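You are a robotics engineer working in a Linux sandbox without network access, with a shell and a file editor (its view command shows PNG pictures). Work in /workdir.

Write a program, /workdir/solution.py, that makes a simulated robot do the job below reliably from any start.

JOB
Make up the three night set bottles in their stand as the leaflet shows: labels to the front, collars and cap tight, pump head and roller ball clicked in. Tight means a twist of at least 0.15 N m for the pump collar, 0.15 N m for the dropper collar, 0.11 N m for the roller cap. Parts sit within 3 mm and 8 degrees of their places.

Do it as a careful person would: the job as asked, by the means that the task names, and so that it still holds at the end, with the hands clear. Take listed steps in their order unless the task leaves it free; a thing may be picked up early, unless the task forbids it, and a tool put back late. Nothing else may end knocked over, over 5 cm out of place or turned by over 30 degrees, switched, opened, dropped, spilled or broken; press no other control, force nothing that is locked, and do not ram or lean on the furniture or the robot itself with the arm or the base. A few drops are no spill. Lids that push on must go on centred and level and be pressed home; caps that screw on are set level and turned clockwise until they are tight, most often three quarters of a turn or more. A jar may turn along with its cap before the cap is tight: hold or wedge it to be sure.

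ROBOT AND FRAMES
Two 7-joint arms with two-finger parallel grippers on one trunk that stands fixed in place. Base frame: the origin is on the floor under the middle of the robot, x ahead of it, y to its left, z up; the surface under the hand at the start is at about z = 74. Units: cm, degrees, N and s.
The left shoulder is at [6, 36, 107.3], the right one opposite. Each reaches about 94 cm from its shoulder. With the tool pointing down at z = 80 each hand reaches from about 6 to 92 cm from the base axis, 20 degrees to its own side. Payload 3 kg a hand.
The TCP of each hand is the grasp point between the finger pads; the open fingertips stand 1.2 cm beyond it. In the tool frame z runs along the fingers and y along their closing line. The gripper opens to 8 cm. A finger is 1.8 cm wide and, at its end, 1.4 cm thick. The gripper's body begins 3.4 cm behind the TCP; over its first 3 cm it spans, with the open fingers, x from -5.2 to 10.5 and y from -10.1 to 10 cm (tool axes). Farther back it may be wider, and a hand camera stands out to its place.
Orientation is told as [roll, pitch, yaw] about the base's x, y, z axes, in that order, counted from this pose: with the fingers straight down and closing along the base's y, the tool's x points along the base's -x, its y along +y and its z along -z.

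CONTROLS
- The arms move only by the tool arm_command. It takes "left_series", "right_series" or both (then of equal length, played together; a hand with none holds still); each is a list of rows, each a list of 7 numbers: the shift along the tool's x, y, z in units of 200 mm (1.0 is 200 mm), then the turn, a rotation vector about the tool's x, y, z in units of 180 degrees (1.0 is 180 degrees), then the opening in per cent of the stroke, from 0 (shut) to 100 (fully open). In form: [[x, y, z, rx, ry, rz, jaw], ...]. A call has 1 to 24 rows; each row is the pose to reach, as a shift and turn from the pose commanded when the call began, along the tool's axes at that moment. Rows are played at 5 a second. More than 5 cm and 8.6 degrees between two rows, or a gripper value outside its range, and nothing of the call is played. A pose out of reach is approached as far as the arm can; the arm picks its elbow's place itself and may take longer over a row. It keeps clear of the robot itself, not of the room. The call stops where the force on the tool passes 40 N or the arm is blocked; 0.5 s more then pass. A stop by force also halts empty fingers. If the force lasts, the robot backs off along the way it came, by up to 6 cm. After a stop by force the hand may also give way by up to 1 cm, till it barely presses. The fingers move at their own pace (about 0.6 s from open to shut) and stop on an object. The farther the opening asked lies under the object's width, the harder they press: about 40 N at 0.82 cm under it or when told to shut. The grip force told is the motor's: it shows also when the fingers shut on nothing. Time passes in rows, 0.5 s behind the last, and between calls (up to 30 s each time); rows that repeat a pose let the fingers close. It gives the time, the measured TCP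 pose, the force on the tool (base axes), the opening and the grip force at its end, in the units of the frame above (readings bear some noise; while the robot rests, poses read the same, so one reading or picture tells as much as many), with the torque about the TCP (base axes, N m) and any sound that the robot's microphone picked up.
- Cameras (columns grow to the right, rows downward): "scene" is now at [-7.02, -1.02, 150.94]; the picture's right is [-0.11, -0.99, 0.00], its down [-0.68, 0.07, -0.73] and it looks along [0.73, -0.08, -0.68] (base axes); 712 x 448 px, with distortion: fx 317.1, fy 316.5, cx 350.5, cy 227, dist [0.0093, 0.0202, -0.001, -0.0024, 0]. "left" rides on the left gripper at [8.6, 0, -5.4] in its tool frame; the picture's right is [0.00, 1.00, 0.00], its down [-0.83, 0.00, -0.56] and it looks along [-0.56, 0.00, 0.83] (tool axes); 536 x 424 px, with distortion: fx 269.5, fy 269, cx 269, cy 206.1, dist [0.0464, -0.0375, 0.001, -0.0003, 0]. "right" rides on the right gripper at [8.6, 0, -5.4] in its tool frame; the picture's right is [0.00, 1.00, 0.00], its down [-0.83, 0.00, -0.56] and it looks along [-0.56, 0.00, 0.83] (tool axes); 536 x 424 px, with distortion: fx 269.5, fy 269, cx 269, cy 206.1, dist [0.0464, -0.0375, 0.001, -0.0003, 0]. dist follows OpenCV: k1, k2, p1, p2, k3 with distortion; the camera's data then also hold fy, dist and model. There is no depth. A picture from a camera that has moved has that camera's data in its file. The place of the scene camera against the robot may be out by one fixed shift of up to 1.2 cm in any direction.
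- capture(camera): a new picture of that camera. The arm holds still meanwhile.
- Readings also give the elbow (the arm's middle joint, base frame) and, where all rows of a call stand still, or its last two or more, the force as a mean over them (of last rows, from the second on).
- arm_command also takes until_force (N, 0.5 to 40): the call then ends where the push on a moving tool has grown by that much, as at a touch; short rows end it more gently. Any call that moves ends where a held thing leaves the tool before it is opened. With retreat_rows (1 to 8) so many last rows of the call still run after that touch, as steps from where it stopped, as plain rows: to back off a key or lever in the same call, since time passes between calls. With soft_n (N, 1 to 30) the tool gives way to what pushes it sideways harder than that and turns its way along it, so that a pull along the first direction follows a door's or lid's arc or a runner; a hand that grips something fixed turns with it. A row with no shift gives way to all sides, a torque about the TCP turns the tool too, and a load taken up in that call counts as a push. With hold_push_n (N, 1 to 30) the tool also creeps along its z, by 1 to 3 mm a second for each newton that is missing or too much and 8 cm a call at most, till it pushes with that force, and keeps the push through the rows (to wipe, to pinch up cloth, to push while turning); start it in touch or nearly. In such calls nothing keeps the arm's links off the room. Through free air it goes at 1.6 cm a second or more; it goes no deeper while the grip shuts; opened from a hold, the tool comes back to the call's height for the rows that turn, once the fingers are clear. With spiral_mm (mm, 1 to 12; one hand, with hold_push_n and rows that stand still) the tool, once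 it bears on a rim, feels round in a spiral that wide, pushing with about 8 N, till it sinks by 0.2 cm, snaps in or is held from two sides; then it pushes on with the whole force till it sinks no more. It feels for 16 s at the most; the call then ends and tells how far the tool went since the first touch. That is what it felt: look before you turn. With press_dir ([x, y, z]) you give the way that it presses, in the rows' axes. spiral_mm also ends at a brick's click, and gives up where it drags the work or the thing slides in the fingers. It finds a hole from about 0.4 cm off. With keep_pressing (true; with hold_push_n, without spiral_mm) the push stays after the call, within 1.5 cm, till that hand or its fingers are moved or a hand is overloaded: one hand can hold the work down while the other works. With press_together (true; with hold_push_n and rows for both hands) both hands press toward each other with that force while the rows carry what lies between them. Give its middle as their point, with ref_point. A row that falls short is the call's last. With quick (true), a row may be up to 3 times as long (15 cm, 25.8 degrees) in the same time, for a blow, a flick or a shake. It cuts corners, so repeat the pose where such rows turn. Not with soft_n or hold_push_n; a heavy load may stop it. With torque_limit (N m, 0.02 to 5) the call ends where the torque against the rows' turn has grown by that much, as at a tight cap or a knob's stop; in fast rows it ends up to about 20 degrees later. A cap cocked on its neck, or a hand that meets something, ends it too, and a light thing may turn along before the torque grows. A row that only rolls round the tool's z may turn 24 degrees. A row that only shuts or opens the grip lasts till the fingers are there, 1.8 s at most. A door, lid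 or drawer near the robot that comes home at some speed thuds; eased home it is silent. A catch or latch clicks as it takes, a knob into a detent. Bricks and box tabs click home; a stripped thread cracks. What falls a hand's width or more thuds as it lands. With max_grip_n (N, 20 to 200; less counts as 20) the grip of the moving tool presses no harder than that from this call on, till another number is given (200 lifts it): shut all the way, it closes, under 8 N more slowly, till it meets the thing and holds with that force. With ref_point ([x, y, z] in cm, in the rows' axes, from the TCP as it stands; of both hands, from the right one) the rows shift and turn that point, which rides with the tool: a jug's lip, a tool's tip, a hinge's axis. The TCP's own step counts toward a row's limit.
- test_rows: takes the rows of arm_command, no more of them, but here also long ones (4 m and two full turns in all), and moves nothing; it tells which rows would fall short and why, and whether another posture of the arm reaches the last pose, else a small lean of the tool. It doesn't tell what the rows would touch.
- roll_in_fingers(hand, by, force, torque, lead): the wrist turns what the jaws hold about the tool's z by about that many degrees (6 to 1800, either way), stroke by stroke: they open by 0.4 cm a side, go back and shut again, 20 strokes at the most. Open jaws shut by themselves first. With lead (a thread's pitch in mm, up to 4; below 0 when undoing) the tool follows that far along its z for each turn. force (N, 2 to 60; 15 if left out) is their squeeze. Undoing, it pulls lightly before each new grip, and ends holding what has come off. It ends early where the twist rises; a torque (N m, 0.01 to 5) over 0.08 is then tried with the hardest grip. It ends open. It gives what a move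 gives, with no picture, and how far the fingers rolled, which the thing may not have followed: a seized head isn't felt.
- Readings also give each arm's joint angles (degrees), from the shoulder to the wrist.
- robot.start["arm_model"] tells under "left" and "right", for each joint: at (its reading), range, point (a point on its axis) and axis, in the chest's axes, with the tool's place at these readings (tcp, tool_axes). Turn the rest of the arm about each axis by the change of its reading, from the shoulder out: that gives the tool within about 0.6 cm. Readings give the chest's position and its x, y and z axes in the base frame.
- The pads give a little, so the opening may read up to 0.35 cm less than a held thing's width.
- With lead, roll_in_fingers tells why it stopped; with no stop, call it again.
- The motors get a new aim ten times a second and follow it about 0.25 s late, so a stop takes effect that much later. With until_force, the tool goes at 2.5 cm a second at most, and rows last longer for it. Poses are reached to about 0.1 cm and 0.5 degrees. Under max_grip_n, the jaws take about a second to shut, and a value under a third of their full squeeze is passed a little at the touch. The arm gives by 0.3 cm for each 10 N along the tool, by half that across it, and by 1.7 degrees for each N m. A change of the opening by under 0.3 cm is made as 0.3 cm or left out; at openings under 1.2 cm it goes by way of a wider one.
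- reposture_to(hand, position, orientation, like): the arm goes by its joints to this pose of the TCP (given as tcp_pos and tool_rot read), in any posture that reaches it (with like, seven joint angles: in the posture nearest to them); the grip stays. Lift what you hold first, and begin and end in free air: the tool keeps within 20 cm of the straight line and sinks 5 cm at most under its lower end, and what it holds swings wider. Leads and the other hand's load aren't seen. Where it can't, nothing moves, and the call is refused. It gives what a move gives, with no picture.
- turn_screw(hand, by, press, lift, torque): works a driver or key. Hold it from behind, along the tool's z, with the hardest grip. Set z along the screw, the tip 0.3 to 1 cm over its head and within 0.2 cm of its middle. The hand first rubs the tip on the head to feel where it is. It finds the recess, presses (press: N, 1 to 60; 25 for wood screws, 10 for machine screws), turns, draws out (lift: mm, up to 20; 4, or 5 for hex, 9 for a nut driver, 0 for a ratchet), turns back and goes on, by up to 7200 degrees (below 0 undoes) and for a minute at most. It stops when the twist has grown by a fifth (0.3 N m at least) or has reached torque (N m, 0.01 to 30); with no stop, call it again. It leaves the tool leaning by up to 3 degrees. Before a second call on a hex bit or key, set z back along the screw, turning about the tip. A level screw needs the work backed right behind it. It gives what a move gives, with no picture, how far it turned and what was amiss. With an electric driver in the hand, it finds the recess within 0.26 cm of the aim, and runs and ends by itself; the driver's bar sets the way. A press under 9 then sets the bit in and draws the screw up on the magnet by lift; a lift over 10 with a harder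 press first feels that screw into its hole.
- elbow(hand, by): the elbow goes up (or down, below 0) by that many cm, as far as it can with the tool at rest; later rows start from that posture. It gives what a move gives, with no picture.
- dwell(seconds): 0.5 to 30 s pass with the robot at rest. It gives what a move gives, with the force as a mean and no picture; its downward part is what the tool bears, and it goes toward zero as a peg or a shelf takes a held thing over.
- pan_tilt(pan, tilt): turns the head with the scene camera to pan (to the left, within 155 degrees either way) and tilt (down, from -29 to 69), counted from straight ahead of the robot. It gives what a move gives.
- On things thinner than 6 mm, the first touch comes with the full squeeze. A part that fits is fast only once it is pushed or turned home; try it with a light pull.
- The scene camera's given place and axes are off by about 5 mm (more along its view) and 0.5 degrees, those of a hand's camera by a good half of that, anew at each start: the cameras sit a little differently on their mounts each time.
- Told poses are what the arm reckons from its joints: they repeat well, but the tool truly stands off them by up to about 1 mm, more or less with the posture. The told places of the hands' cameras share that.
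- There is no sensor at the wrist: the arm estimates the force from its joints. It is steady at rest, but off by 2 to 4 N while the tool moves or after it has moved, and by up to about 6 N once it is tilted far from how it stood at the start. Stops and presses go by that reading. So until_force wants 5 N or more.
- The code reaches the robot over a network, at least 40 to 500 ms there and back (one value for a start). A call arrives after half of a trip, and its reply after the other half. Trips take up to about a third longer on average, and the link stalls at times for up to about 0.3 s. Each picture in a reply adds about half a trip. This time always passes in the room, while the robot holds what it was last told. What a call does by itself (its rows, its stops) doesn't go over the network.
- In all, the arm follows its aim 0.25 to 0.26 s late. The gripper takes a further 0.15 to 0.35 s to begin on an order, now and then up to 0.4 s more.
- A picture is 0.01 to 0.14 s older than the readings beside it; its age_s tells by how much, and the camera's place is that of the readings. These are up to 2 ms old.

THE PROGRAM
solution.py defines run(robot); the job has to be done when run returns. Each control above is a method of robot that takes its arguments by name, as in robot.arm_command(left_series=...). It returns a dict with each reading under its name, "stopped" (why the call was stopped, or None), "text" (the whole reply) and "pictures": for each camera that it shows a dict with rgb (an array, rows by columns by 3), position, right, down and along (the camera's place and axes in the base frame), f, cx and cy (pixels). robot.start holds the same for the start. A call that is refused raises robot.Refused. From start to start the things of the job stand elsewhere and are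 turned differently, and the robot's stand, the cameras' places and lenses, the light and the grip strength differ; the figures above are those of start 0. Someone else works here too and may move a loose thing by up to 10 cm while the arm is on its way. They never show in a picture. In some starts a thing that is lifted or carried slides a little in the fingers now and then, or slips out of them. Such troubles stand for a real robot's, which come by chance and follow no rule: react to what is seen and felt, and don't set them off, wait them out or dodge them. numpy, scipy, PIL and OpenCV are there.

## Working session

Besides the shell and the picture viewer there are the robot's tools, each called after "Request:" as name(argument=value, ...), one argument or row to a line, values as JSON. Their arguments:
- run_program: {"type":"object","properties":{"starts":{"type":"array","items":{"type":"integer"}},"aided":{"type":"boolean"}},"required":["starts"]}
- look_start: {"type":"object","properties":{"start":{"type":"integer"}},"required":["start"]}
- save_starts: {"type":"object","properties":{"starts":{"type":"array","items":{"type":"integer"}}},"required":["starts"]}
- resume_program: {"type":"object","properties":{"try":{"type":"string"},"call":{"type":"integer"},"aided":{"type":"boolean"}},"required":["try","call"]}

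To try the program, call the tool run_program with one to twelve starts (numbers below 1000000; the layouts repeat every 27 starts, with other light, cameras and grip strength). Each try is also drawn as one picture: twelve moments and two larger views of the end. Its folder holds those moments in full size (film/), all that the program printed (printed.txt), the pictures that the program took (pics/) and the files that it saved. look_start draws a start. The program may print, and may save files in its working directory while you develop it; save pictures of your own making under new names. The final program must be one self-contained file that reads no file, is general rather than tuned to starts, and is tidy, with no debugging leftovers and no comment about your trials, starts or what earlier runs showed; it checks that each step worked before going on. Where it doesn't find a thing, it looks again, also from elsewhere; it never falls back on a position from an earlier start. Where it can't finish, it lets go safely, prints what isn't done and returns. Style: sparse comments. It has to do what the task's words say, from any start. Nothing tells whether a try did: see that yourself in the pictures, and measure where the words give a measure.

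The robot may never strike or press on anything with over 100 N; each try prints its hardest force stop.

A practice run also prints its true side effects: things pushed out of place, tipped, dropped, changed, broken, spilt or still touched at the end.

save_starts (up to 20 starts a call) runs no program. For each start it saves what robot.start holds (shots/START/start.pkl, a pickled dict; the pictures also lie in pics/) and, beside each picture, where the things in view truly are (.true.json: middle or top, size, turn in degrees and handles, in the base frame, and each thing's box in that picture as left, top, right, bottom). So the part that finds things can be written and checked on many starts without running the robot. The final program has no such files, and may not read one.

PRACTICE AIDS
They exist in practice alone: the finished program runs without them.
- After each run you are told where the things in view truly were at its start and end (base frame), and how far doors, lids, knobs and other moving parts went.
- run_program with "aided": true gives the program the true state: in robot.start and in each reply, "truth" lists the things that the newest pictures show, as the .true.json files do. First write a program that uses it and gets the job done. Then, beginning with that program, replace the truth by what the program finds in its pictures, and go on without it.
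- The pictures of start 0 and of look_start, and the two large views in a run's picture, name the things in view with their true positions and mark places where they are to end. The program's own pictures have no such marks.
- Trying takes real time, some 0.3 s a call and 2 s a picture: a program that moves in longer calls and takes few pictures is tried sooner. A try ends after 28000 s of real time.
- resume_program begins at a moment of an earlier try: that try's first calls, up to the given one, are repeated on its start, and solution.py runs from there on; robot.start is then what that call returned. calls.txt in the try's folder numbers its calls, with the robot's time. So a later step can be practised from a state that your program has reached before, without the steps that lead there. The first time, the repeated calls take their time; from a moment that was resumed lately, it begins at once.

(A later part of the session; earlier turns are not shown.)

```bash
cd /workdir/dev; cat bench.py
```

```text
FOUND, NO_WAY = 0.27, -5
TRAYS = ("left tray", "right tray")
SEARCH_ORDER = (*BOTTLES, *CAPS, *HOLDERS, "pump head")


def bottle_of(name):
    return name if name in BOTTLES else bottle_of(PARTS[name].base)


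def length_below(name):
    return PARTS[name].entry if name in HOLDERS else 0.0


def grips_on(name):
    """The ways to hold a thing from above, upright or leaning, deep or shallow, each with its drawback."""
    sides = (90, 180, 270, 0) if name in BOTTLES else (90,) if name in ROUND else (90, 270)
    for shallow in (0,) if name in ("stand", *HOLDERS) else (0, 0.9):
        for pitch in (0, -12, 12, -24, 24, -36, 36):
            height = PARTS[name].grip + max(0.016 * abs(pitch), shallow + 0.004 * abs(pitch))
            for side in sides:
                for at in STAND_WALLS if name == "stand" else (0,):
                    body = Body(SHAPES[name], np.zeros(3), np.eye(3))
                    yield abs(pitch) / 28 + shallow, Hold(name, body, np.array([at, 0, height]), tool_axes(side, pitch))


class Bench:
    """Knows what stands where on the table, and takes the hands round it."""

    def __init__(self, robot):
        readings = dict(robot.start)
        self.arms = [Arm(robot, readings, side) for side in ("left", "right")]
        self.things, self.scores, self.last_seen, self.mounted = {}, {}, {}, []

    @property
    def stand(self):
        return self.things["stand"]

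    @property
    def assembly(self):
        return [self.things[name] for name in ("stand", *self.mounted)]

    def tray_under(self, pos):
        for name in TRAYS:
            if (np.abs((pos - self.things[name].pos) @ self.things[name].axes)[:2] < TRAY_HALF).all():
                return name
        return None

    def place_of(self, name):
        part = PARTS[name]
        at = BOTTLES[name][0] if name in BOTTLES else 0
        return Body(SHAPES[name], self.things[part.base].world((at, 0, part.seat)), self.stand.axes)

    def follow(self, name, body):
        """Notes a new pose of the stand or a tray; what it carries goes along."""
        old = self.things[name]
        riders = self.mounted if name == "stand" else [other for other, thing in self.things.items()
                                                       if other.endswith("holder") and self.tray_under(thing.pos) == name]
        motion = body.axes @ old.axes.T
        for thing in map(self.things.get, riders):
            thing.pos, thing.axes = body.pos + motion @ (thing.pos - old.pos), motion @ thing.axes
        self.things[name] = body

    def obstacles(self, arm, but=None, at=None):
        """All things but the one named, the one held and those that stand in line with the point at."""
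        skipped = (but, arm.hold and arm.hold.name)
        return Obstacles([body for name, body in self.things.items() if name not in skipped
                          and (at is None or name in ("stand", *TRAYS) or apart(body.pos, at) > 1.5)], arm.level + TRAY_FLOOR)

    def travel(self, arm, pos, axes):
        """Up, across as low as is clear of things, and down."""
        obstacles, start, start_axes = self.obstacles(arm), arm.pos, arm.axes
        swing = arm.wrist_yaw(pos, axes) - arm.yaw
        lean = rotvec(about_z(-swing) @ axes @ start_axes.T)
        steps = np.linspace(0, 1, 2 + int(apart(pos, start) + abs(swing) / 5))
        for height in np.arange(min(start[2], pos[2]), 108):
            first, last = (np.r_[p[:2], max(p[2], height)] for p in (start, pos))
            if all(obstacles.room(first + (last - first) * t, about_z(swing * t) @ turn(lean * t) @ start_axes,
                                  max(arm.gap, arm.opening), arm.hold) > (2.0 if arm.hold else 1.2) for t in steps):
                break
        if height > start[2]:
            arm.move(arm.drawn_in(first, start_axes), step=3)
        if height > pos[2]:
            arm.move(arm.drawn_in(last, axes), axes)
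        arm.move(pos, axes, 3)

    def park(self, arm):
        home = np.array([46, 46 * arm.sign, 102])
        if np.linalg.norm(arm.pos - home) > 2:
            self.travel(arm, home, tool_axes())

    def give_way_to(self, arm):
        self.park(self.arms[arm.side == "left"])

    def see(self, arm, point, distance, yaw, pitch=0.0):
        obstacles = self.obstacles(arm)
        for farther in range(0, 20, 2):
            pos, axes = arm.pose_to_see(point, distance + farther, yaw, pitch)
            if obstacles.room(pos, axes, max(arm.gap, arm.opening), arm.hold) > 2:
                break
        self.travel(arm, pos, axes)
        return arm.look()

    def best_turn(self, arm, hold, body, rise):
        """How much room and reach the hand has with the body held so, and the body at the turn where that is most."""
        obstacles = self.obstacles(arm, hold.name, body.pos)

        def ease(turned):
            pos, axes = hold.tool_pose(turned)
            reach = min(arm.reach(pos, axes), arm.reach(pos + rise * UP, axes))
            room = obstacles.room(pos, axes, PARTS[hold.name].width + 1.4)
            least = min(2.5 * room, reach / 2, arm.wrist_room(pos, axes) / 20, 1.0)
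            if room < 0.08 or least < -0.5:
                return least + 2 * NO_WAY
            return least - max(1.5 - room, 0) / 8 - abs(arm.wrist_yaw(pos, axes)) / 1000

        turns = [body.moved(spin=spin) for spin in (range(0, 360, 15) if hold.name in ROUND else [0])]
        return max(((ease(turned), turned) for turned in turns), key=lambda option: option[0])

    def plan_grip(self, arm, name, goal):
        """The grip that suits both the thing's place and its goal: its ease, and the tool's pose."""
        best = -math.inf, None, None
        for drawback, hold in grips_on(name):
            if 1 - drawback > best[0]:
                ease, body = self.best_turn(arm, hold, self.things[name], 1 + length_below(name))
                ease = min(ease, self.best_turn(arm, hold, goal, PARTS[name].entry + 3)[0]) - drawback
                if ease > best[0]:
                    best = ease, *hold.tool_pose(body)
        return best

    def survey(self):
        for arm in self.arms:
            self.park(arm)
        self.find_in_scene()
        for arm, tray in zip(self.arms[::-1], TRAYS[::-1]):
            self.give_way_to(arm)
            centre = self.things[tray].pos
            views = self.views_round(arm, centre)
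            calibrate_on_pads(arm, views[0])
            self.calibrate(arm)
            for view in views:
                view.mount(arm.mount)
            self.find_things(arm, centre, views)

    def find_in_scene(self):
        arm, middle, yaws = self.arms[0], np.array([70, 0, TABLE]), range(0, 180, 10)
        for pan in (None, 0, 20, -20):
            if pan is not None:
                arm.call("pan_tilt", pan=pan, tilt=47)
            view = View(arm.call("capture", camera="scene")["pictures"]["scene"], np.zeros(6))
            trays = likely_places(SHAPES["tray"], [view], middle, 55, 1.5, yaws, 2)
            bodies = sorted(trays, key=lambda tray: -tray.pos[1]) + likely_places(SHAPES["stand"], [view], middle, 45, 1.0, yaws, 1)
            if len(bodies) == 3 and all(view.paint_score(body, np.zeros((1, 3))) > 0.35 for body in bodies):
                self.things.update(zip((*TRAYS, "stand"), bodies))
                return
        raise Trouble("the stand and the trays aren't in sight")

    def find_stand(self, arm):
        for distance, aside in ((26, 0), (36, 0), (36, 12), (36, -12)):
            view = self.see(arm, self.stand.pos + (0, aside, STAND_TOP), distance, 0)
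            body, score = locate("stand", [view], self.stand.pos, 18, lambda _: arm.level)
            if score > FOUND:
                self.follow("stand", body)
                return view
        raise Trouble("the stand isn't in sight")

    def calibrate(self, arm):
        first = arm.mount
        for _ in range(3):
            views, top = [self.find_stand(arm)], self.stand.world((0, 0, STAND_TOP))
            views += [self.see(arm, top, 20, yaw * arm.sign, pitch) for yaw, pitch in ((-75, 0), (40, -15))]
            if calibrate_on_stand(arm, views, self.stand) > 0.55:
                arm.level = self.stand.pos[2]
                return
            arm.mount = first
        raise Trouble(f"the {arm.side} camera can't be calibrated")

    def views_round(self, arm, centre):
        return [self.see(arm, centre + (0, aside * arm.sign, 1), distance, yaw * arm.sign)
                for aside, distance, yaw in ((-5, 34, 0), (0, 28, 50), (0, 28, -50))]

    def find_things(self, arm, centre, views):
        """Finds anew the trays and the loose parts that these views show."""
        for name in TRAYS:
            old = self.things[name]
            if apart(old.pos, centre) < 17:
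                body, score = locate("tray", views, old.pos, 13, lambda _: arm.level)
                if score > FOUND:
                    self.follow(name, body.moved(spin=180 * (abs(wrap(body.yaw - old.yaw)) > 90)))
        loose = [name for name in SEARCH_ORDER if name not in self.mounted]
        for name in loose:
            if name in self.things and apart(self.things[name].pos, centre) < 14:
                self.lose(name)
        for name in loose:
            taken = [body.pos for other, body in self.things.items() if other in SEARCH_ORDER and other != name]
            body, score = locate(name, views, centre, 20, lambda pos: arm.level + TRAY_FLOOR * bool(self.tray_under(pos)), taken)
            if score > (self.scores[name] if name in self.things else FOUND):
                self.things[name], self.scores[name] = body, score
                self.things.update({name + " holder": holder for holder in holder_of(name, body)})

    def lose(self, name):
        self.last_seen[name] = self.things.pop(name).pos
        if name in self.mounted:
            self.mounted.remove(name)

    def search(self, name):
        """Looks for a part where it was last, then all over the working place."""
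        spots = [self.things[other].pos + (ahead, 0, 0) for ahead in (0, -12) for other in (*TRAYS, "stand")]
        if name in self.last_seen:
            spots.sort(key=lambda spot: apart(spot, self.last_seen[name]))
            spots.insert(0, np.r_[self.last_seen[name][:2], TABLE])
        for spot in spots:
            arm = max(self.arms, key=lambda arm: arm.reach(spot))
            self.give_way_to(arm)
            self.find_things(arm, spot, self.views_round(arm, spot))
            if name in self.things:
                return
        raise Trouble(f"the {name} can't be found")

    def still_there(self, name, views):
        """Whether the views show the thing about where it was; its pose is left as it is."""
        body = self.things[name]
        others = self.assembly if name == "stand" else holder_of(name, body)
        return fit(body.moved(), views, 0.1, 0, 1, [other for other in others if other is not body]) > 0.35

    def measure(self, arm, name):
        """Measures a loose thing from close by; one that isn't there is marked as lost."""
        body = self.things[name]
        point = body.world((0, 0, PARTS[name].grip))
        views = [self.see(arm, point, 16, yaw * arm.sign) for yaw in (-45, 15)]
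        refine(name, body, views)
        if likeness(body, views, holder_of(name, body)) < FOUND:
            self.lose(name)
            raise Trouble(f"the {name} is no longer where it was")

    def track_stand(self, views):
        stand, riders = self.stand.moved(), self.assembly[1:]
        snap(stand, views, (0.4, 0.4, 0), 0.1, angles(3, 1.5), riders)
        if fit(stand, views, (0.3, 0.3, 0.05), 0, 2, riders) < 0.4:
            return False
        self.follow("stand", stand)
        return True

    def inspect(self, arm, name):
        """Measures the stand at a part's place, and the bottle there with what is on it."""
        bottle = bottle_of(name)
        at, *_, height, _ = BOTTLES[bottle]
        for _ in range(3):
            point = self.stand.world((at, 0, height if bottle in self.mounted else STAND_TOP))
            views = [self.see(arm, point, 16, self.stand.yaw + 90 + 4 * at + aside * arm.sign) for aside in (-32, 32)]
            if self.track_stand(views):
                if bottle in self.mounted:
                    body = self.things[bottle] = self.place_of(bottle)
                    fit(body, views, 0.06, 0, 1, self.assembly, reaches=(4, 3, 2, 2, 1.5))
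                    body.pos[2] = arm.level + POCKET_FLOOR
                if PARTS[name].base == "pump stem" and name not in self.mounted:
                    fit(self.things["pump stem"], views, 0.08, 1, 0, self.assembly, reaches=(4, 3, 2, 2, 1.5))
                return views
            self.find_stand(arm)
        raise Trouble("the stand can't be measured")

    def place_for_stand(self, view):
        """The nearest pose on bare table where the stand faces the robot and both arms reach its pockets."""
        trays = [self.things[name] for name in TRAYS]
        outline = np.vstack([tray.world(tray.shape.points) for tray in trays])
        yaw = self.stand.yaw if abs(wrap(self.stand.yaw + 90)) < 30 else -90
        footprint, wood = grid((STAND_HALF[0] + 2, STAND_HALF[1] + 2.3, 0), 1), cv2.blur(view.paint("wood"), (7, 7))

        def free(body):
            if box_distance((outline - body.pos) @ body.axes, body.shape.bounds[None]).min() < 1.2:
                return False
            points = body.world(footprint)
            pixels = view.project(points)
            covered = np.any([thing.hides(points, view.eye, 0.8) for thing in (self.stand, *trays, *view.blockers)], 0)
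            return np.mean(covered | view.inside(pixels) & (view.sample(wood, pixels[:, None])[:, 0] > 0.3)) > 0.97

        bodies = [Body(self.stand.shape, self.stand.pos + shift, about_z(yaw)) for shift in grid(((-18, 2), 12, 0), 1)]
        bodies.sort(key=lambda body: apart(body.pos, self.stand.pos) / 10 - min(self.reach_round(body), 4))
        return next(filter(free, bodies), None)

    def free_spot(self, arm, name):
        """An upright pose on a tray, in easy reach and away from the other things."""
        others = [body.pos for other, body in self.things.items() if other not in (name, *TRAYS)]
        spots = np.vstack([self.things[tray].world(grid((10, 4.5, 0), 1.5)) for tray in TRAYS])
        spot = max(spots, key=lambda pos: min(*(apart(pos, other) for other in others), arm.reach(pos + 6 * UP) + 2, 9)
                   - apart(pos, self.things[name].pos) / 20)
        return Body(SHAPES[name], np.r_[spot[:2], arm.level + TRAY_FLOOR], self.stand.axes)

    def reach_round(self, stand):
        left, right = self.arms
        return min(arm.reach(stand.world((BOTTLES[name][0], 0, 10))) for arm, name in
                   ((left, "lotion bottle"), (left, "eye gel bottle"), (right, "serum bottle")))
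```

```bash
cd /workdir/dev; cat job.py
```

```text
# the height of the grip over a cap's seat while turning: the cap's top has to stay between the pads
TURNING = {"pump collar": 2.45, "dropper collar": 2.5, "roller cap": 3.5}
# how far a thread turns, how high a loose cap or stem stands, and the twist that counts as tight, with a margin
THREAD, LOOSE, TIGHT = 900, 0.9, 0.32
CLICKING = ("pump head", "roller ball")


class Job(Bench):
    def __init__(self, robot):
        super().__init__(robot)
        self.taken_from, self.clicked, self.turned = None, set(), 0

    def attempt(self, step, *arguments):
        for tries_left in reversed(range(6)):
            try:
                return step(*arguments)
            except Trouble as trouble:
                print(trouble)
                self.let_go()
                if not tries_left:
                    raise

    def let_go(self):
        """Puts a held thing back where it came from, and lifts the hands off the work."""
        for arm in self.arms:
            try:
                arm.ease()
                if arm.hold:
                    self.lift(arm)
                    self.put_down(arm, self.taken_from)
            except Trouble as trouble:
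                print(trouble)
            self.release(arm)

    def choose_arm(self, name, goal):
        pos = self.things[name].pos
        arm = max(self.arms, key=lambda arm: (np.digitize(self.plan_grip(arm, name, goal)[0], (NO_WAY, -0.4)), arm.reach(pos)))
        self.give_way_to(arm)
        return arm

    def close_on(self, arm, name, pos, axes):
        part, body = PARTS[name], self.things[name]
        arm.opening = part.width + 1.4
        self.travel(arm, np.r_[pos[:2], body.pos[2] + body.shape.bounds[1, 2] + 2.6], axes)
        if not self.still_there(name, [arm.look()]):
            raise Trouble(f"the {name} has moved")
        arm.move(pos + 0.3 * UP, axes, 1.0, until_force=10)
        arm.settle(pos, axes, within=0.05)
        arm.grip(part.force)
        if not -0.4 < arm.gap - part.width < 0.2:
            raise Trouble(f"the grip missed the {name}")
        arm.hold = Hold(name, body, arm.pos, arm.axes)

    def pick(self, arm, name, goal):
        ease, pos, axes = self.plan_grip(arm, name, goal)
        if ease < NO_WAY:
            raise Trouble(f"the {name} is out of reach")
        self.close_on(arm, name, pos, axes)
        self.taken_from = arm.load
        self.lift(arm)

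    def lift(self, arm):
        arm.move(arm.pos + UP * (1 + length_below(arm.hold.name)), step=1.5)

    def check_load(self, arm, view):
        """Notes it if the held thing has slid down in the fingers."""
        body = arm.load
        snap(body, [view], (0, 0, (-1.8, 0.3)), 0.06)
        fit(body, [view], (0.02, 0.02, 0.2))
        slide = arm.load.pos[2] - body.pos[2]
        if slide > 0.18:
            arm.hold = Hold(arm.hold.name, arm.load.moved(-slide * UP), arm.pos, arm.axes)

    def hover(self, arm, goal):
        """Brings the held thing over its goal; returns the view from there."""
        rise = PARTS[arm.hold.name].entry + 3
        goal = self.best_turn(arm, arm.hold, goal, rise)[1]
        self.travel(arm, *arm.hold.tool_pose(goal.moved(rise * UP)))
        view = arm.look()
        self.check_load(arm, view)
        return view

    def lower(self, arm, goal, rest):
        """Sets the held thing down on its goal, feeling round for the way in where it catches."""
        name = arm.hold.name
        if name in ROUND:
            goal = goal.moved(spin=arm.load.yaw - goal.yaw)
        height, tip = PARTS[name].entry, -length_below(name)
        for k in range(14):
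            pos, axes = arm.hold.tool_pose(goal)
            start = pos + about_z(137.5 * k) @ (0.055 * math.sqrt(k), 0, height + 0.25)
            arm.move(start + 0.25 * UP, axes, 1.0)
            arm.settle(start, axes, arm.hold.offset + arm.hold.axes @ (tip * UP))
            arm.touch_down(pos[2], 14 if name == "pump head" else 6)
            if arm.pos[2] - pos[2] > rest + 0.25:
                self.check_load(arm, arm.look())
            if name in BOTTLES and arm.load.pos[2] - goal.pos[2] > rest + 0.25:
                arm.stay(2, hold_push_n=8, spiral_mm=3, press_dir=list(-arm.axes[2]))
                arm.ease()
                arm.touch_down(arm.hold.tool_pose(goal)[0][2])
            height = arm.load.pos[2] - goal.pos[2]
            if height < rest + 0.25:
                return
        raise Trouble(f"the {name} doesn't go in")

    def release(self, arm):
        """Opens a little, and rises clear of what was between the fingers."""
        if arm.hold:
            name, load = arm.hold.name, arm.load
            if name == "stand":
                self.follow(name, Body(load.shape, np.r_[load.pos[:2], arm.level], about_z(load.yaw)))
            else:
                self.things[name] = load
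        if arm.opening == 0:
            arm.ease()
            arm.open(arm.gap + 1.0)
            arm.shift(3 * UP)

    def put_down(self, arm, goal):
        self.hover(arm, goal)
        self.lower(arm, goal, 0.35)
        self.release(arm)

    def bring_stand_near(self):
        """Moves the empty stand if the arms can't work on it upright where it is."""
        if self.reach_round(self.stand) > 2.5 and abs(wrap(self.stand.yaw + 90)) < 30:
            return
        arm = self.choose_arm("stand", self.stand)
        self.find_stand(arm)
        goal = self.place_for_stand(self.see(arm, self.stand.pos - (10, 0, 0), 34, 0))
        if goal is None:
            raise Trouble("there is no free place for the stand")
        arm = self.choose_arm("stand", goal)
        self.inspect(arm, "serum bottle")
        goal.pos[2] = arm.level
        self.pick(arm, "stand", goal)
        self.put_down(arm, goal)
        self.find_stand(arm)
        if apart(self.stand.pos, goal.pos) > 1.5:
            raise Trouble("the stand isn't where it was to go")

    def fit_part(self, name):
        if name not in self.things:
            self.search(name)
        arm = self.choose_arm(name, self.place_of(name))
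        if name not in self.mounted:
            self.mount(arm, name)
        elif name in CLICKING and name not in self.clicked:
            self.press_again(arm, name)
        if name in CLICKING and name not in self.clicked:
            raise Trouble(f"the {name} doesn't click in")
        self.check_seat(arm, name, LOOSE * (name in (*CAPS, "pump stem")))
        if name == "pump collar" and not self.turned:
            self.start_thread(arm)
        if name in CAPS:
            self.screw(arm, name)
        if name == "pump collar":
            self.things["pump stem"] = self.place_of("pump stem")
        if name == "pump head":
            self.true_nozzle()

    def mount(self, arm, name):
        if name not in HOLDERS and self.plan_grip(arm, name, self.place_of(name))[0] < 0.2:
            spot = self.free_spot(arm, name)
            self.measure(arm, name)
            self.pick(arm, name, spot)
            self.put_down(arm, spot)
        self.inspect(arm, name)
        self.measure(arm, name)
        self.pick(arm, name, self.place_of(name))
        if not self.still_there("stand", [self.hover(arm, self.place_of(name))]):
            self.inspect(arm, name)
            self.hover(arm, self.place_of(name))
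        arm.sounds = ""
        self.lower(arm, self.place_of(name), PARTS[name].rest)
        if name in CLICKING:
            self.click_in(arm, name)
        self.release(arm)
        self.mounted.append(name)
        self.turned = 0

    def click_in(self, arm, name):
        for force in (22, 30, 38, 40):
            if "snap" not in arm.sounds:
                arm.shift(-2.4 * UP, 0.1, until_force=force)
                arm.ease()
        if "snap" in arm.sounds:
            self.clicked.add(name)

    def press_again(self, arm, name):
        """Takes a fresh, higher grip on a part that sits loose in its place, and presses it home."""
        self.check_seat(arm, name, PARTS[name].rest)
        _, pos, axes = self.plan_grip(arm, name, self.things[name])
        self.close_on(arm, name, pos + 0.1 * UP, axes)
        self.click_in(arm, name)
        self.release(arm)

    def sits(self, arm, name, proud=0.0):
        """Looks whether a part sits in its place, level and the right way round."""
        views, place = self.inspect(arm, name), self.seat_of(name)
        body = self.things[name] = place.moved()
        spins = angles(0 if name in ROUND else 9 if name in BOTTLES else 24, 3)
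        snap(body, views, (0.2, 0.2, (-0.3, 2.4)), 0.1, spins, self.assembly)
        share = fit(body, views, 0.1, 2, 0 if name in ROUND else 3, self.assembly)
        if name in BOTTLES:
            turn_label_right(name, body, views)
        if (share < 0.3 or apart(body.pos, place.pos) > 0.45 or body.pos[2] - place.pos[2] > proud + 0.6 or body.tilt > 8
                or name in BOTTLES and abs(wrap(body.yaw - place.yaw)) > 8):
            return False
        if not proud:
            body.pos[2], body.axes = place.pos[2], about_z(body.yaw)
        return True

    def check_seat(self, arm, name, proud):
        """Levels a cap that sits askew; any other loose part that isn't in place is to be fitted anew."""
        if self.sits(arm, name, proud):
            return
        if name in CAPS:
            self.level_cap(arm, name)
            if self.sits(arm, name, proud):
                return
        if name not in self.clicked and not (name in CAPS and self.turned):
            self.mounted.remove(name)
        raise Trouble(f"the {name} doesn't sit right")

    def over_neck(self, arm, height):
        """The tool's pose so high over the lotion bottle's mouth, closing along the stand."""
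        mouth = np.r_[self.things["lotion bottle"].world((0, 0, 10))[:2], arm.level + POCKET_FLOOR + 10]
        return mouth + height * UP, tool_axes(self.stand.yaw + 90)

    def go_over_neck(self, arm):
        pos, axes = self.over_neck(arm, 4.3)
        if arm.opening > 2 or apart(arm.pos, pos) > 1:
            self.travel(arm, pos + 2 * UP, axes)
        arm.opening = 1.9
        arm.move(pos, axes, 2.0)

    def see_collar(self, arm):
        """Centres the lotion bottle's place by a look, and gives the height at which its collar seems to rest, if it shows."""
        self.go_over_neck(arm)
        views, bottle, along = [arm.look()], self.things["lotion bottle"], self.stand.axes[:, 0]
        seen = bottle.moved()
        if fit(seen, views, (0.1, 0.03, 0.03), 0, 1, [body for body in self.assembly if body is not bottle], self.stand.axes) < 0.3:
            return None
        bottle.pos += along * ((seen.pos - bottle.pos) @ along)
        collar = self.things["pump collar"] = self.seat_of("pump collar").moved(LOOSE * UP)
        snap(collar, views, (0.1, 0.1, (-0.45, 0.55)), 0.05, others=self.assembly)
        return collar.pos[2] if fit(collar, views, 0.1, 3, 0, self.assembly) > 0.3 else None

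    def feel_collar(self, arm):
        """The height of the pump collar, felt with a fingertip either side of the stem."""
        self.go_over_neck(arm)
        pos, axes = self.over_neck(arm, 3.5)
        arm.settle(pos, axes, within=0.06)
        arm.touch_down(pos[2] - 1.5)
        arm.stay(6)
        height = arm.pos[2]
        arm.shift(0.5 * UP)
        return height

    def let_slip_in(self, arm, height, spin):
        """Lifts the stem a little, turns it and lets it slide home; leaves it be if the bottle comes along, and tells so."""
        arm.settle(*self.over_neck(arm, 2.95), within=0.04)
        arm.grip(20)
        if not -0.25 < arm.gap - PARTS["pump stem"].width < 0.1:
            raise Trouble("the grip missed the pump stem")
        top, axes, bottle = arm.pos + height * UP, about_z(spin) @ arm.axes, self.things["lotion bottle"]
        arm.shift(1.4 * UP, 0.5)
        seen = bottle.moved()
        snap(seen, [arm.look()], (0.1, 0.1, (-0.3, 1.7)), 0.05, others=[self.stand])
        held = seen.pos[2] - bottle.pos[2] > 0.7
        if held:
            arm.shift(-1.4 * UP, 0.3)
        else:
            arm.move(top, axes)
            arm.settle(top, axes, within=0.035)
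        arm.open(1.9)
        return held

    def start_thread(self, arm):
        """The stem is too snug for a push to bring the collar to its thread; sliding in freely, it gets there in time.

        A touch wedges the stem askew, so the collar is felt only when it looks lower than usual."""
        name, seen, held = "pump collar", [], False
        self.stroke(arm, name, 90, 0.5)
        felt = [self.feel_collar(arm)]
        for k in range(70):
            height, loose = self.see_collar(arm), np.median(felt)
            if height is None:
                self.check_seat(arm, name, LOOSE)
            else:
                seen.append(height)
            if held or height is None or height < np.median(seen) - 0.06:
                felt.append(self.feel_collar(arm))
                if held or felt[-1] < loose - 0.08:
                    angle = self.stroke(arm, name, 120, 0.8)[0]
                    if self.feel_collar(arm) < loose - 0.15 or held:
                        self.turned = max(angle, 1)
                        return
            held = self.let_slip_in(arm, 2.35 + 0.21 * k % 0.55, 11 + 3 * math.sin(2.4 * k))
        raise Trouble("the pump collar doesn't find its thread")

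    def level_cap(self, arm, name):
        """Squeezes a cap lightly from two sides and sets it down again."""
        pos, gap = self.seat_of(name).pos + (TURNING[name] + 0.75) * UP, PARTS[name].width + 1.8
        first, last = self.sweep(arm, name, pos, gap)
        for yaw in (first, max(first - 90, last)):
            arm.opening = gap
            self.travel(arm, pos + 4.5 * UP, tool_axes(yaw))
            arm.move(pos, tool_axes(yaw), 1.0, until_force=10)
            arm.grip(20)
            arm.touch_down(pos[2] - 1.3)
            self.release(arm)

    def sweep(self, arm, name, pos, gap):
        """The yaws between which the hand can turn a cap without meeting the other bottles."""
        obstacles, yaws = self.obstacles(arm, at=pos), arm.middle_yaw(pos) + np.arange(-135, 136, 5)
        rooms = np.array([obstacles.room(pos, tool_axes(yaw), gap) for yaw in yaws])
        for least in (0.25, 0.1):
            free = max(np.split(yaws, np.flatnonzero(rooms < least)), key=len)[2:-1]
            if len(free) > 8:
                free = sorted(free, key=abs)[:31]
                return max(free), min(free)
        raise Trouble(f"there is no room to turn the {name}")

    def stroke(self, arm, name, most, limit, press=11):
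        """Turns a cap clockwise, bearing down so that the stand stays; gives the angle, and whether the twist ended it."""
        pos, gap = self.seat_of(name).pos + TURNING[name] * UP, PARTS[name].width + 1.0
        first, last = self.sweep(arm, name, pos, gap)
        arm.opening = gap
        if arm.pos[2] > pos[2] + 1 or apart(arm.pos, pos) > 0.5:
            self.travel(arm, pos + 4.5 * UP, tool_axes(first))
            arm.move(pos + 0.3 * UP, tool_axes(first), 1.0, until_force=10)
        else:
            arm.roll(arm.yaw - first, 20)
        arm.settle(pos, tool_axes(first), within=0.04)
        arm.grip(33)
        if arm.gap < PARTS[name].width - 0.4:
            self.lose(name)
        if not -0.4 < arm.gap - PARTS[name].width < 0.2:
            raise Trouble(f"the grip missed the {name}")
        arm.shift(-press / 16 * UP, 0.3)
        stopped = arm.roll(min(most, first - last), 7 if most > 70 else 3, torque_limit=limit)["stopped"]
        angle = first - arm.yaw
        arm.ease()
        arm.open(gap)
        return angle, bool(stopped)

    def seat_of(self, name):
        """A part's final pose, counted from its bottle: the pump stem stands proud till its collar draws it down."""
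        if PARTS[name].base == "pump stem":
            return Body(SHAPES[name], self.place_of("pump stem").pos + PARTS[name].seat * UP, self.stand.axes)
        return self.place_of(name)

    def turn_home(self, arm, name):
        """Turns a cap, slowly near the thread's end, and tells whether it came to stop the hand stroke after stroke.

        The twist is only an estimate, so it takes more stops to count before the thread can have run out."""
        stops = 0
        while self.turned < 1.5 * THREAD:
            far = THREAD - 40 - self.turned
            angle, stopped = self.stroke(arm, name, 70 if stops or far < 70 else min(far, 150), TIGHT)
            self.turned += angle
            stops = stops * (angle < 25) + 1 if stopped else 0
            if stops >= (2 if self.turned > THREAD else 4):
                return True
            if not self.still_there("stand", [arm.look()]):
                self.inspect(arm, name)
        return False

    def screw(self, arm, name):
        """Tightens a cap and looks that it is down; a thread that is stiff at its start gets more force."""
        for _ in range(4):
            stopped = self.turn_home(arm, name)
            self.check_seat(arm, name, LOOSE)
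            if self.things[name].pos[2] - self.seat_of(name).pos[2] < (0.55 if stopped and self.turned > 0.7 * THREAD else 0.3):
                return
            if not stopped:
                break
            self.turned += self.stroke(arm, name, 25, 1.0, 18)[0]
        self.turned = 0
        raise Trouble(f"the {name} doesn't screw down")

    def true_nozzle(self):
        """Turns the pump head to the front; it can twist in the fingers, and later creep round with the stem."""
        name = "pump head"
        arm = self.choose_arm(name, self.place_of(name))
        for _ in range(4):
            self.sits(arm, name)
            askew = wrap(self.things[name].yaw - self.stand.yaw)
            if abs(askew) < 3:
                return
            self.close_on(arm, name, *self.plan_grip(arm, name, self.things[name])[1:])
            arm.hold = None
            arm.roll(askew, 1.5)
            self.release(arm)
        raise Trouble("the nozzle doesn't stay to the front")


def run(robot):
    job = Job(robot)
    open_parts = list(PARTS)[1:]
    try:
        job.attempt(job.survey)
        job.attempt(job.bring_stand_near)
        while open_parts:
            job.attempt(job.fit_part, open_parts[0])
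            open_parts.pop(0)
        job.attempt(job.true_nozzle)
    except Trouble:
        print("Not done:", ", ".join(open_parts) or "turning the nozzle to the front")
    for arm in job.arms:
        try:
            job.park(arm)
        except Trouble as trouble:
            print(trouble)
```

```bash
cd /workdir/dev; cat core.py find.py
```

```text
"""Makes up the three night set bottles in their stand, in the leaflet's order.

Things are found by their colours and measured by fitting their edges in the hand cameras' pictures."""
import copy
import math
from collections import namedtuple
from functools import cached_property

import numpy as np
import cv2
from scipy.spatial.transform import Rotation

UP = np.array([0.0, 0.0, 1.0])
TOOL_DOWN = np.diag([-1.0, 1.0, -1.0])
TABLE = 74.0

# Colours as log(R/G), log(B/G): the table's wood as a camera sees it, the others against that wood, with their spreads.
WOOD = np.array([0.12, -0.32, 4.85], np.float32)
PAINTS = {"wood": (0.0, 0.0, 0.05, 0.08), "teal": (-0.38, 0.34, 0.08, 0.06), "grey": (-0.1, 0.235, 0.055, 0.065),
          "pink": (0.29, 0.34, 0.08, 0.07), "brown": (0.39, -0.3, 0.09, 0.2), "green": (-0.62, -0.04, 0.2, 0.09),
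          "gold": (0.12, -0.64, 0.06, 0.16), "crimson": (0.55, 0.45, 0.08, 0.07)}


def turn(rotvec):
    return cv2.Rodrigues(np.radians(np.asarray(rotvec, float)))[0]


def about_z(angle):
    return turn(UP * angle)


def unit(v):
    return v / np.maximum(np.linalg.norm(v, axis=-1, keepdims=True), 1e-9)


def apart(a, b):
    return math.hypot(a[0] - b[0], a[1] - b[1])


def wrap(angle):
    return (angle + 180) % 360 - 180


class Shape:
    """Edges and opaque solids of a thing, in its own frame.

    An edge sample with a radius stands for the silhouette of a rod of that radius."""

    def __init__(self):
        self.points, self.tangents, self.radii = np.zeros((0, 3)), np.zeros((0, 3)), np.zeros(0)
        self.boxes, self.rods, self.spots = [], [], []

    def spot(self, paint, points, weight=1.0):
        """Points that show this paint from above; with a weight under 0, points that don't."""
        self.spots.append((paint, np.array(points, float), weight))

    @cached_property
    def surface(self):
        u = unit(np.cross(self.tangents, np.eye(3)[np.abs(self.tangents).argmin(1)])) * self.radii[:, None]
        v = np.cross(self.tangents, u)
        points = np.vstack([self.points + u * math.cos(a) + v * math.sin(a) for a in np.arange(4) * np.pi / 4])
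        return points[np.unique(np.round(points / 0.2), axis=0, return_index=True)[1]]

    @cached_property
    def bounds(self):
        return np.array([self.surface.min(0), self.surface.max(0)])

    def edge(self, points, tangents, radius):
        for r in (radius, -radius) if radius else (0,):
            self.points = np.vstack([self.points, points])
            self.tangents = np.vstack([self.tangents, np.broadcast_to(tangents, points.shape)])
            self.radii = np.r_[self.radii, np.full(len(points), r)]

    def line(self, a, b, radius=0, step=0.2):
        a, b = np.array(a, float), np.array(b, float)
        n = max(2, int(np.linalg.norm(b - a) / step + 0.37))
        self.edge(a + (b - a) * ((np.arange(n) + 0.5) / n)[:, None], unit(b - a), radius)

    def loop(self, corners, radius=0, step=0.2):
        for a, b in zip(corners, corners[1:] + corners[:1]):
            self.line(a, b, radius, step)

    def ring(self, r, z, radius=0, n=32):
        self.edge(circle(r, z, n), np.cross(UP, circle(1, 0, n)), radius)

    def rod(self, r, z0, z1, rims=(True, True)):
        self.line((0, 0, z0 + 0.05), (0, 0, z1 - 0.05), r, 0.15)
        for z, drawn in zip((z0, z1), rims):
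            if drawn:
                self.ring(r, z)
        self.rods.append((r, z0, z1))

    def block(self, low, high, r, step=0.25):
        """A box whose edges are rounded by r."""
        low, high = np.array(low, float), np.array(high, float)
        ends = np.array([low + r, high - r])
        for axis in range(3):
            for i, j in ((0, 0), (0, 1), (1, 0), (1, 1)):
                a, b = ends.copy()
                u, v = (axis + 1) % 3, (axis + 2) % 3
                a[u] = b[u] = ends[i, u]
                a[v] = b[v] = ends[j, v]
                self.line(a, b, r, step)
            lo, hi = ends.copy()
            lo[axis], hi[axis] = low[axis], high[axis]
            self.boxes.append((lo, hi))


def circle(r, z, n=8):
    a = np.arange(n) * 2 * np.pi / n
    return np.c_[r * np.cos(a), r * np.sin(a), np.full(n, z)]


def rectangle(x0, x1, y0, y1, z):
    return [(x0, y0, z), (x1, y0, z), (x1, y1, z), (x0, y1, z)]


def front_rectangle(half, y, z0, z1):
    return [(-half, y, z0), (half, y, z0), (half, y, z1), (-half, y, z1)]


class Body:
    def __init__(self, shape, pos, axes):
        self.shape, self.pos, self.axes = shape, np.array(pos, float), np.array(axes, float)

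    def world(self, local):
        return self.pos + np.asarray(local, float) @ self.axes.T

    def moved(self, shift=0.0, spin=0.0):
        return Body(self.shape, self.pos + shift, self.axes @ about_z(spin))

    @property
    def yaw(self):
        return math.degrees(math.atan2(self.axes[1, 0], self.axes[0, 0]))

    @property
    def tilt(self):
        return math.degrees(math.acos(min(self.axes[2, 2], 1)))

    def outline(self, eye):
        s = self.shape
        points, tangents = self.world(s.points), s.tangents @ self.axes.T
        to_eye = eye - points
        to_eye -= tangents * (to_eye * tangents).sum(1, keepdims=True)
        sine = np.clip(np.abs(s.radii) / np.maximum(np.linalg.norm(to_eye, axis=1), 1e-6), 0, 1)
        to_eye = unit(to_eye)
        side = np.cross(tangents, to_eye) * (s.radii * np.sqrt(1 - sine ** 2))[:, None]
        return points + side + to_eye * (np.abs(s.radii) * sine)[:, None], tangents

    def hides(self, points, eye, margin):
        """Which points this body, grown by margin, covers as seen from eye."""
        start = (points - self.pos) @ self.axes
        way = (eye - points) @ self.axes
        way[np.abs(way) < 1e-9] = 1e-9
        hidden = np.zeros(len(points), bool)
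        for low, high in self.shape.boxes:
            a, b = (low - margin - start) / way, (high + margin - start) / way
            hidden |= np.maximum(np.minimum(a, b).max(1), 0) < np.minimum(np.maximum(a, b).min(1), 1)
        flat = (way[:, :2] ** 2).sum(1)
        mid = -(start[:, :2] * way[:, :2]).sum(1) / flat
        for r, z0, z1 in self.shape.rods:
            half = np.sqrt(np.maximum(mid ** 2 - ((start[:, :2] ** 2).sum(1) - (r + margin) ** 2) / flat, 0))
            a, b = (z0 - margin - start[:, 2]) / way[:, 2], (z1 + margin - start[:, 2]) / way[:, 2]
            enter = np.maximum(np.maximum(mid - half, np.minimum(a, b)), 0)
            hidden |= enter < np.minimum(np.minimum(mid + half, np.maximum(a, b)), 1)
        return hidden


class View:
    """A picture with its camera; mount is the camera's shift (cm) and turn (degrees) in its own axes."""

    def __init__(self, picture, mount, blockers=()):
        self.rgb = np.ascontiguousarray(picture["rgb"])
        self.told_eye = np.array(picture["position"], float)
        u, _, vt = np.linalg.svd(np.array([picture[k] for k in ("right", "down", "along")], float))
        self.told_axes = u @ vt
        self.focal = np.array([picture["f"], picture.get("fy", picture["f"])], float)
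        self.centre = np.array([picture["cx"], picture["cy"]], float)
        self.dist = np.array(picture.get("dist", np.zeros(5)), float)
        self.size = np.array(self.rgb.shape[1::-1])
        self.blockers = list(blockers)
        self.tone = cv2.GaussianBlur(np.sqrt(self.rgb.astype(np.float32) + 10), (0, 0), 0.6)
        self.slopes, self.paints = {}, {}
        self.mount(mount)

    def mount(self, mount):
        self.eye = self.told_eye + mount[:3] @ self.told_axes
        self.axes = turn(mount[3:]) @ self.told_axes

    def bare(self):
        view = copy.copy(self)
        view.blockers = []
        return view

    def project(self, points):
        p = (points - self.eye) @ self.axes.T
        depth = np.maximum(p[..., 2], 1e-3)
        x, y = np.clip(p[..., 0] / depth, -1.6, 1.6), np.clip(p[..., 1] / depth, -1.2, 1.2)
        k1, k2, p1, p2, k3 = self.dist
        r2 = x * x + y * y
        gain = 1 + r2 * (k1 + r2 * (k2 + r2 * k3))
        bent = np.stack([x * gain + 2 * p1 * x * y + p2 * (r2 + 2 * x * x),
                         y * gain + 2 * p2 * x * y + p1 * (r2 + 2 * y * y)], -1)
        bent[(p[..., 2] < 1) | (r2 > 2.2)] = 9
        return bent * self.focal + self.centre

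    def inside(self, pixels, border=3):
        return ((pixels > border) & (pixels < self.size - 1 - border)).all(-1)

    def sample(self, image, pixels):
        grid = pixels.reshape(len(pixels), -1, 2).astype(np.float32)
        values = cv2.remap(image, grid, None, cv2.INTER_LINEAR, borderMode=cv2.BORDER_REPLICATE)
        return values.reshape(pixels.shape[:-1] + image.shape[2:])

    def paint(self, name):
        """For each pixel, how likely it is to show this paint."""
        if not self.paints:
            red, green, blue = np.log(cv2.GaussianBlur(self.rgb.astype(np.float32), (0, 0), 0.7) + 6).transpose(2, 0, 1)
            tint = np.dstack([red - green, blue - green, green])
            table = self.project(grid(((55, 100), 50, 0), 0.7) + TABLE * UP)
            table = tint[tuple(table[self.inside(table)].astype(int).T[::-1])]
            wood = table[(np.abs(table - WOOD) < (0.14, 0.15, 1.2)).all(1)]
            u, v, light = (tint - (np.median(wood, 0) if len(wood) > 60 else WOOD)).transpose(2, 0, 1)
            fits = {key: np.exp(-0.5 * (((u - u0) / su) ** 2 + ((v - v0) / sv) ** 2)) for key, (u0, v0, su, sv) in PAINTS.items()}
            total = sum(fits.values()) + 0.03
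            self.paints.update({key: value / total for key, value in fits.items()})
            grey = self.paints["grey"]
            self.paints.update(white=grey * np.clip((light + 1.3) / 0.7, 0, 1), silver=grey * np.clip((light + 2.0) / 0.5, 0, 1),
                               black=np.clip((-1.3 - light) / 0.4, 0, 1) * np.clip(2 * grey + 0.3, 0, 1))
        return self.paints[name]

    def paint_score(self, body, shifts):
        """How well the body's paint would match the picture at each shift."""
        score = np.zeros(len(shifts))
        for paint, points, weight in body.shape.spots:
            for part in np.array_split(np.arange(len(shifts)), len(shifts) // 20000 + 1):
                pixels = self.project(body.world(points) + shifts[part, None])
                score[part] += weight * (self.sample(self.paint(paint), pixels) * self.inside(pixels, 0)).mean(1)
        return score

    def edges_of(self, body, others=()):
        """Indices, pixels and normals of the body's edge samples that are in plain sight."""
        points, tangents = body.outline(self.eye)
        pixels = self.project(points)
        along = (self.project(points + 0.02 * tangents) - pixels) / 0.02
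        scale = self.focal[0] / np.linalg.norm(points - self.eye, axis=1)
        seen = self.inside(pixels) & (np.linalg.norm(along, axis=1) > 0.3 * scale)
        seen &= ~body.hides(points, self.eye, -0.012)
        for other in others:
            if other is not body:
                seen &= ~other.hides(points, self.eye, -0.012)
        for blocker in self.blockers:
            if blocker.shape is not body.shape:
                seen &= ~blocker.hides(points, self.eye, 0.1)
        index = np.flatnonzero(seen)
        return index, pixels[index], unit(along[index]) @ np.array([[0, 1.0], [-1, 0]])

    def edge_score(self, body, shifts, blur=1.0, others=()):
        """How well the body's edges would lie on the picture's at each shift, and how many were tried."""
        if blur not in self.slopes:
            smooth = cv2.GaussianBlur(self.tone, (0, 0), blur)
            gx, gy = (cv2.Sobel(smooth, -1, k, 1 - k, scale=(0.6 + blur) / 8) for k in (1, 0))
            self.slopes[blur] = np.dstack([(gx * gx - gy * gy).sum(2), (2 * gx * gy).sum(2)])
        index, _, normals = self.edges_of(body, others)
        count = len(index)
        if count < 5:
            return np.zeros(len(shifts)), 0
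        some = np.unique(np.linspace(0, count - 1, 160).astype(int))
        (nx, ny), points = normals[some].T, body.outline(self.eye)[0][index[some]]
        scores = []
        for part in np.array_split(shifts, len(shifts) // 2000 + 1):
            pixels = self.project(points + part[:, None])
            slope = self.sample(self.slopes[blur], pixels)
            across = np.sqrt(np.maximum(slope[..., 0] * (nx * nx - ny * ny) + slope[..., 1] * 2 * nx * ny, 0))
            scores.append((across / (across + 0.6) * self.inside(pixels)).mean(1))
        return np.concatenate(scores), count

    def nearest_edges(self, pixels, normals, reach):
        """Offset along each normal to the likeliest edge within reach, and that edge's strength."""
        steps = np.arange(-reach - 1.5, reach + 1.6, 0.5)
        line = pixels[:, None] + normals[:, None] * steps[:, None]
        sideways = normals[:, None, ::-1] * (1, -1)
        profile = sum(self.sample(self.tone, line + k * sideways) for k in (-1, 0, 1)) / 3
        slope = np.linalg.norm(profile[:, 2:] - profile[:, :-2], axis=2)
        left, mid, right = slope[:, :-2], slope[:, 1:-1], slope[:, 2:]
        steps = steps[2:-2]
        score = np.where((mid >= left) & (mid > right), np.minimum(mid, 1.5) * np.exp(-(steps / reach) ** 2), 0)
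        pick = np.arange(len(pixels)), score.argmax(1)
        left, mid, right = left[pick], mid[pick], right[pick]
        offset = steps[pick[1]] + 0.25 * (right - left) / np.maximum(2 * mid - left - right, 1e-6)
        return offset, np.where(score[pick] > 0, mid, 0)


def adjust(place, spread, pairs, others=(), reaches=(6, 4, 3, 2, 2, 1.5)):
    """Moves the parameters that place() applies till the bodies' edges lie on those in the views.

    Returns the parameters and the share of the edge samples that were matched."""
    spread = np.asarray(spread, float)
    x = np.zeros(len(spread))
    share = 0.0
    for reach in reaches:
        place(x)
        found = []
        for view, body in pairs:
            index, pixels, normals = view.edges_of(body, others)
            if len(index):
                offset, strength = view.nearest_edges(pixels, normals, reach)
                found.append((view, body, index, pixels, normals, offset, strength))
        if not found:
            return x, 0.0
        offset = np.concatenate([f[5] for f in found])
        trust = np.clip((np.concatenate([f[6] for f in found]) - 0.15) / 0.5, 0, 1)
        slopes = np.zeros((len(offset), len(x)))
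        for k, step in enumerate(np.eye(len(x)) * 1e-3):
            place(x + step)
            slopes[:, k] = np.concatenate([((view.project(body.outline(view.eye)[0][index]) - pixels) * normals).sum(1)
                                           for view, body, index, pixels, normals, _, _ in found]) / 1e-3
        change = np.zeros(len(x))
        for _ in range(6):
            weight = trust / (1 + ((offset - slopes @ change) / (0.3 * reach)) ** 2) ** 2
            change = np.linalg.solve(slopes.T @ (slopes * weight[:, None]) + np.diag(spread ** -2),
                                     slopes.T @ (weight * offset) - x / spread ** 2)
        x = x + change
        share = float(np.mean((np.abs(offset - slopes @ change) < 0.8) * trust))
    place(x)
    return x, share


def grid(spans, step):
    """Shifts within the given half spans, or (low, high) pairs, along three axes."""
    spans = [span if np.ndim(span) else (-span, span) for span in spans]
    ticks = [np.arange(math.ceil(low / step - 1e-6), math.floor(high / step + 1e-6) + 1) * step for low, high in spans]
    return np.stack(np.meshgrid(*ticks, indexing="ij"), -1).reshape(-1, 3)


def scores_at(pairs, shifts, blur=1.0, others=()):
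    tried = [view.edge_score(body, shifts, blur, others) for view, body in pairs]
    return sum(score * count for score, count in tried) / max(sum(count for _, count in tried), 1)


def likely_places(shape, views, centre, radius, step, yaws, count):
    """The best few upright poses by paint alone, within radius of centre and at its height."""
    shifts = grid((radius, radius, 0), step)
    shifts = shifts[np.linalg.norm(shifts, axis=1) <= radius]
    scores = np.array([np.mean([view.paint_score(Body(shape, centre, about_z(yaw)), shifts) for view in views], 0) for yaw in yaws])
    best, places = scores.max(0), []
    for _ in range(count):
        k = best.argmax()
        if best[k] < 0.15:
            break
        places.append(Body(shape, centre + shifts[k], about_z(yaws[scores[:, k].argmax()])))
        best[np.linalg.norm(shifts - shifts[k], axis=1) < max(1.2, 8 * step - 2)] = 0
    return places


def likeness(body, views, others=()):
    """How well both the paint and the edges of a body match the views, from 0 to about 0.7."""
    here = np.zeros((1, 3))
    paint = np.mean([view.paint_score(body, here) for view in views])
    return float(max(paint, 0) * scores_at([(view, body) for view in views], here, 1.0, others)[0])


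def turn_label_right(name, body, views):
    """Takes as a bottle's front the side that shows most white and lines of print; a side not seen counts as unsure."""
    _, half, *_, (width, foot, top) = BOTTLES[name]
    x, z = np.meshgrid(np.linspace(-0.55, 0.55, 15) * width, np.linspace(foot + 0.3, top - 0.2, 32))
    sides = [body.moved(spin=90 * k) for k in range(4)]
    evidence = []
    for side in sides:
        points, total, weight = side.world(np.dstack([x, np.full_like(x, -half), z])), 0.0, 0.05
        for view in views:
            pixels = view.project(points)
            if view.inside(pixels).all():
                facing = max(-unit(view.eye - points.mean((0, 1))) @ side.axes[:, 1] - 0.1, 0)
                lines = np.log(view.sample(view.tone, pixels).mean((1, 2)))
                lines -= np.polyval(np.polyfit(z[:, 0], lines, 3), z[:, 0])
                total += facing * (0.5 * view.sample(view.paint("white"), pixels).mean() + 30 * lines.std() - 0.15)
                weight += facing
        evidence.append(total / weight)
    body.axes = sides[int(np.argmax(evidence))].axes


def holder_of(name, body):
    return [Body(SHAPES[name + " holder"], body.pos, np.eye(3))] if name in HOLDERS else []


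def refine(name, body, views, span=0.6):
    """Sets an upright body onto the edges nearby."""
    others = holder_of(name, body)
    snap(body, views, (span, span, 0), span / 6, (0,) if name in ROUND else angles(9 * span, 3 * span), others)
    fit(body, views, (0.3, 0.3, 0.05), 0, 0 if name in ROUND else 3, others)


def locate(name, views, centre, radius, floor, taken=()):
    """The upright thing that matches best within radius of centre, off the places taken, and its likeness."""
    shape, best = SHAPES[name], (None, 0.0)
    big = name in ("stand", "tray")
    rise = HOLDERS[name][0] - TRAY_FLOOR if name in HOLDERS else 0
    yaws = np.arange(0, 180, 5) if big else np.arange(0, 360, 30) if name == "pump head" else [0]
    middle = np.r_[centre[:2], floor(centre) + rise]
    for body in likely_places(shape, views, middle, radius, 0.6 if big else 0.3, yaws, 1 if big else 5):
        if any(np.linalg.norm(body.pos[:2] - place[:2]) < 1.9 for place in taken):
            continue
        body.pos[2] = floor(body.pos) + rise
        if name in BOTTLES:
            snap(body, views, (0.6, 0.6, 0), 0.2, angles(45, 6))
            turn_label_right(name, body, views)
        if name == "pump head":
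            snap(body, views, (0.45, 0.45, 0), 0.15, angles(30, 6))
        for trial in [body] + [Body(shape, body.pos, about_z(body.yaw + 180))] * (name == "stand"):
            refine(name, trial, views, 1.2 if big else 0.6)
            score = likeness(trial, views, holder_of(name, trial))
            if score > best[1]:
                best = trial, score
    return best
```

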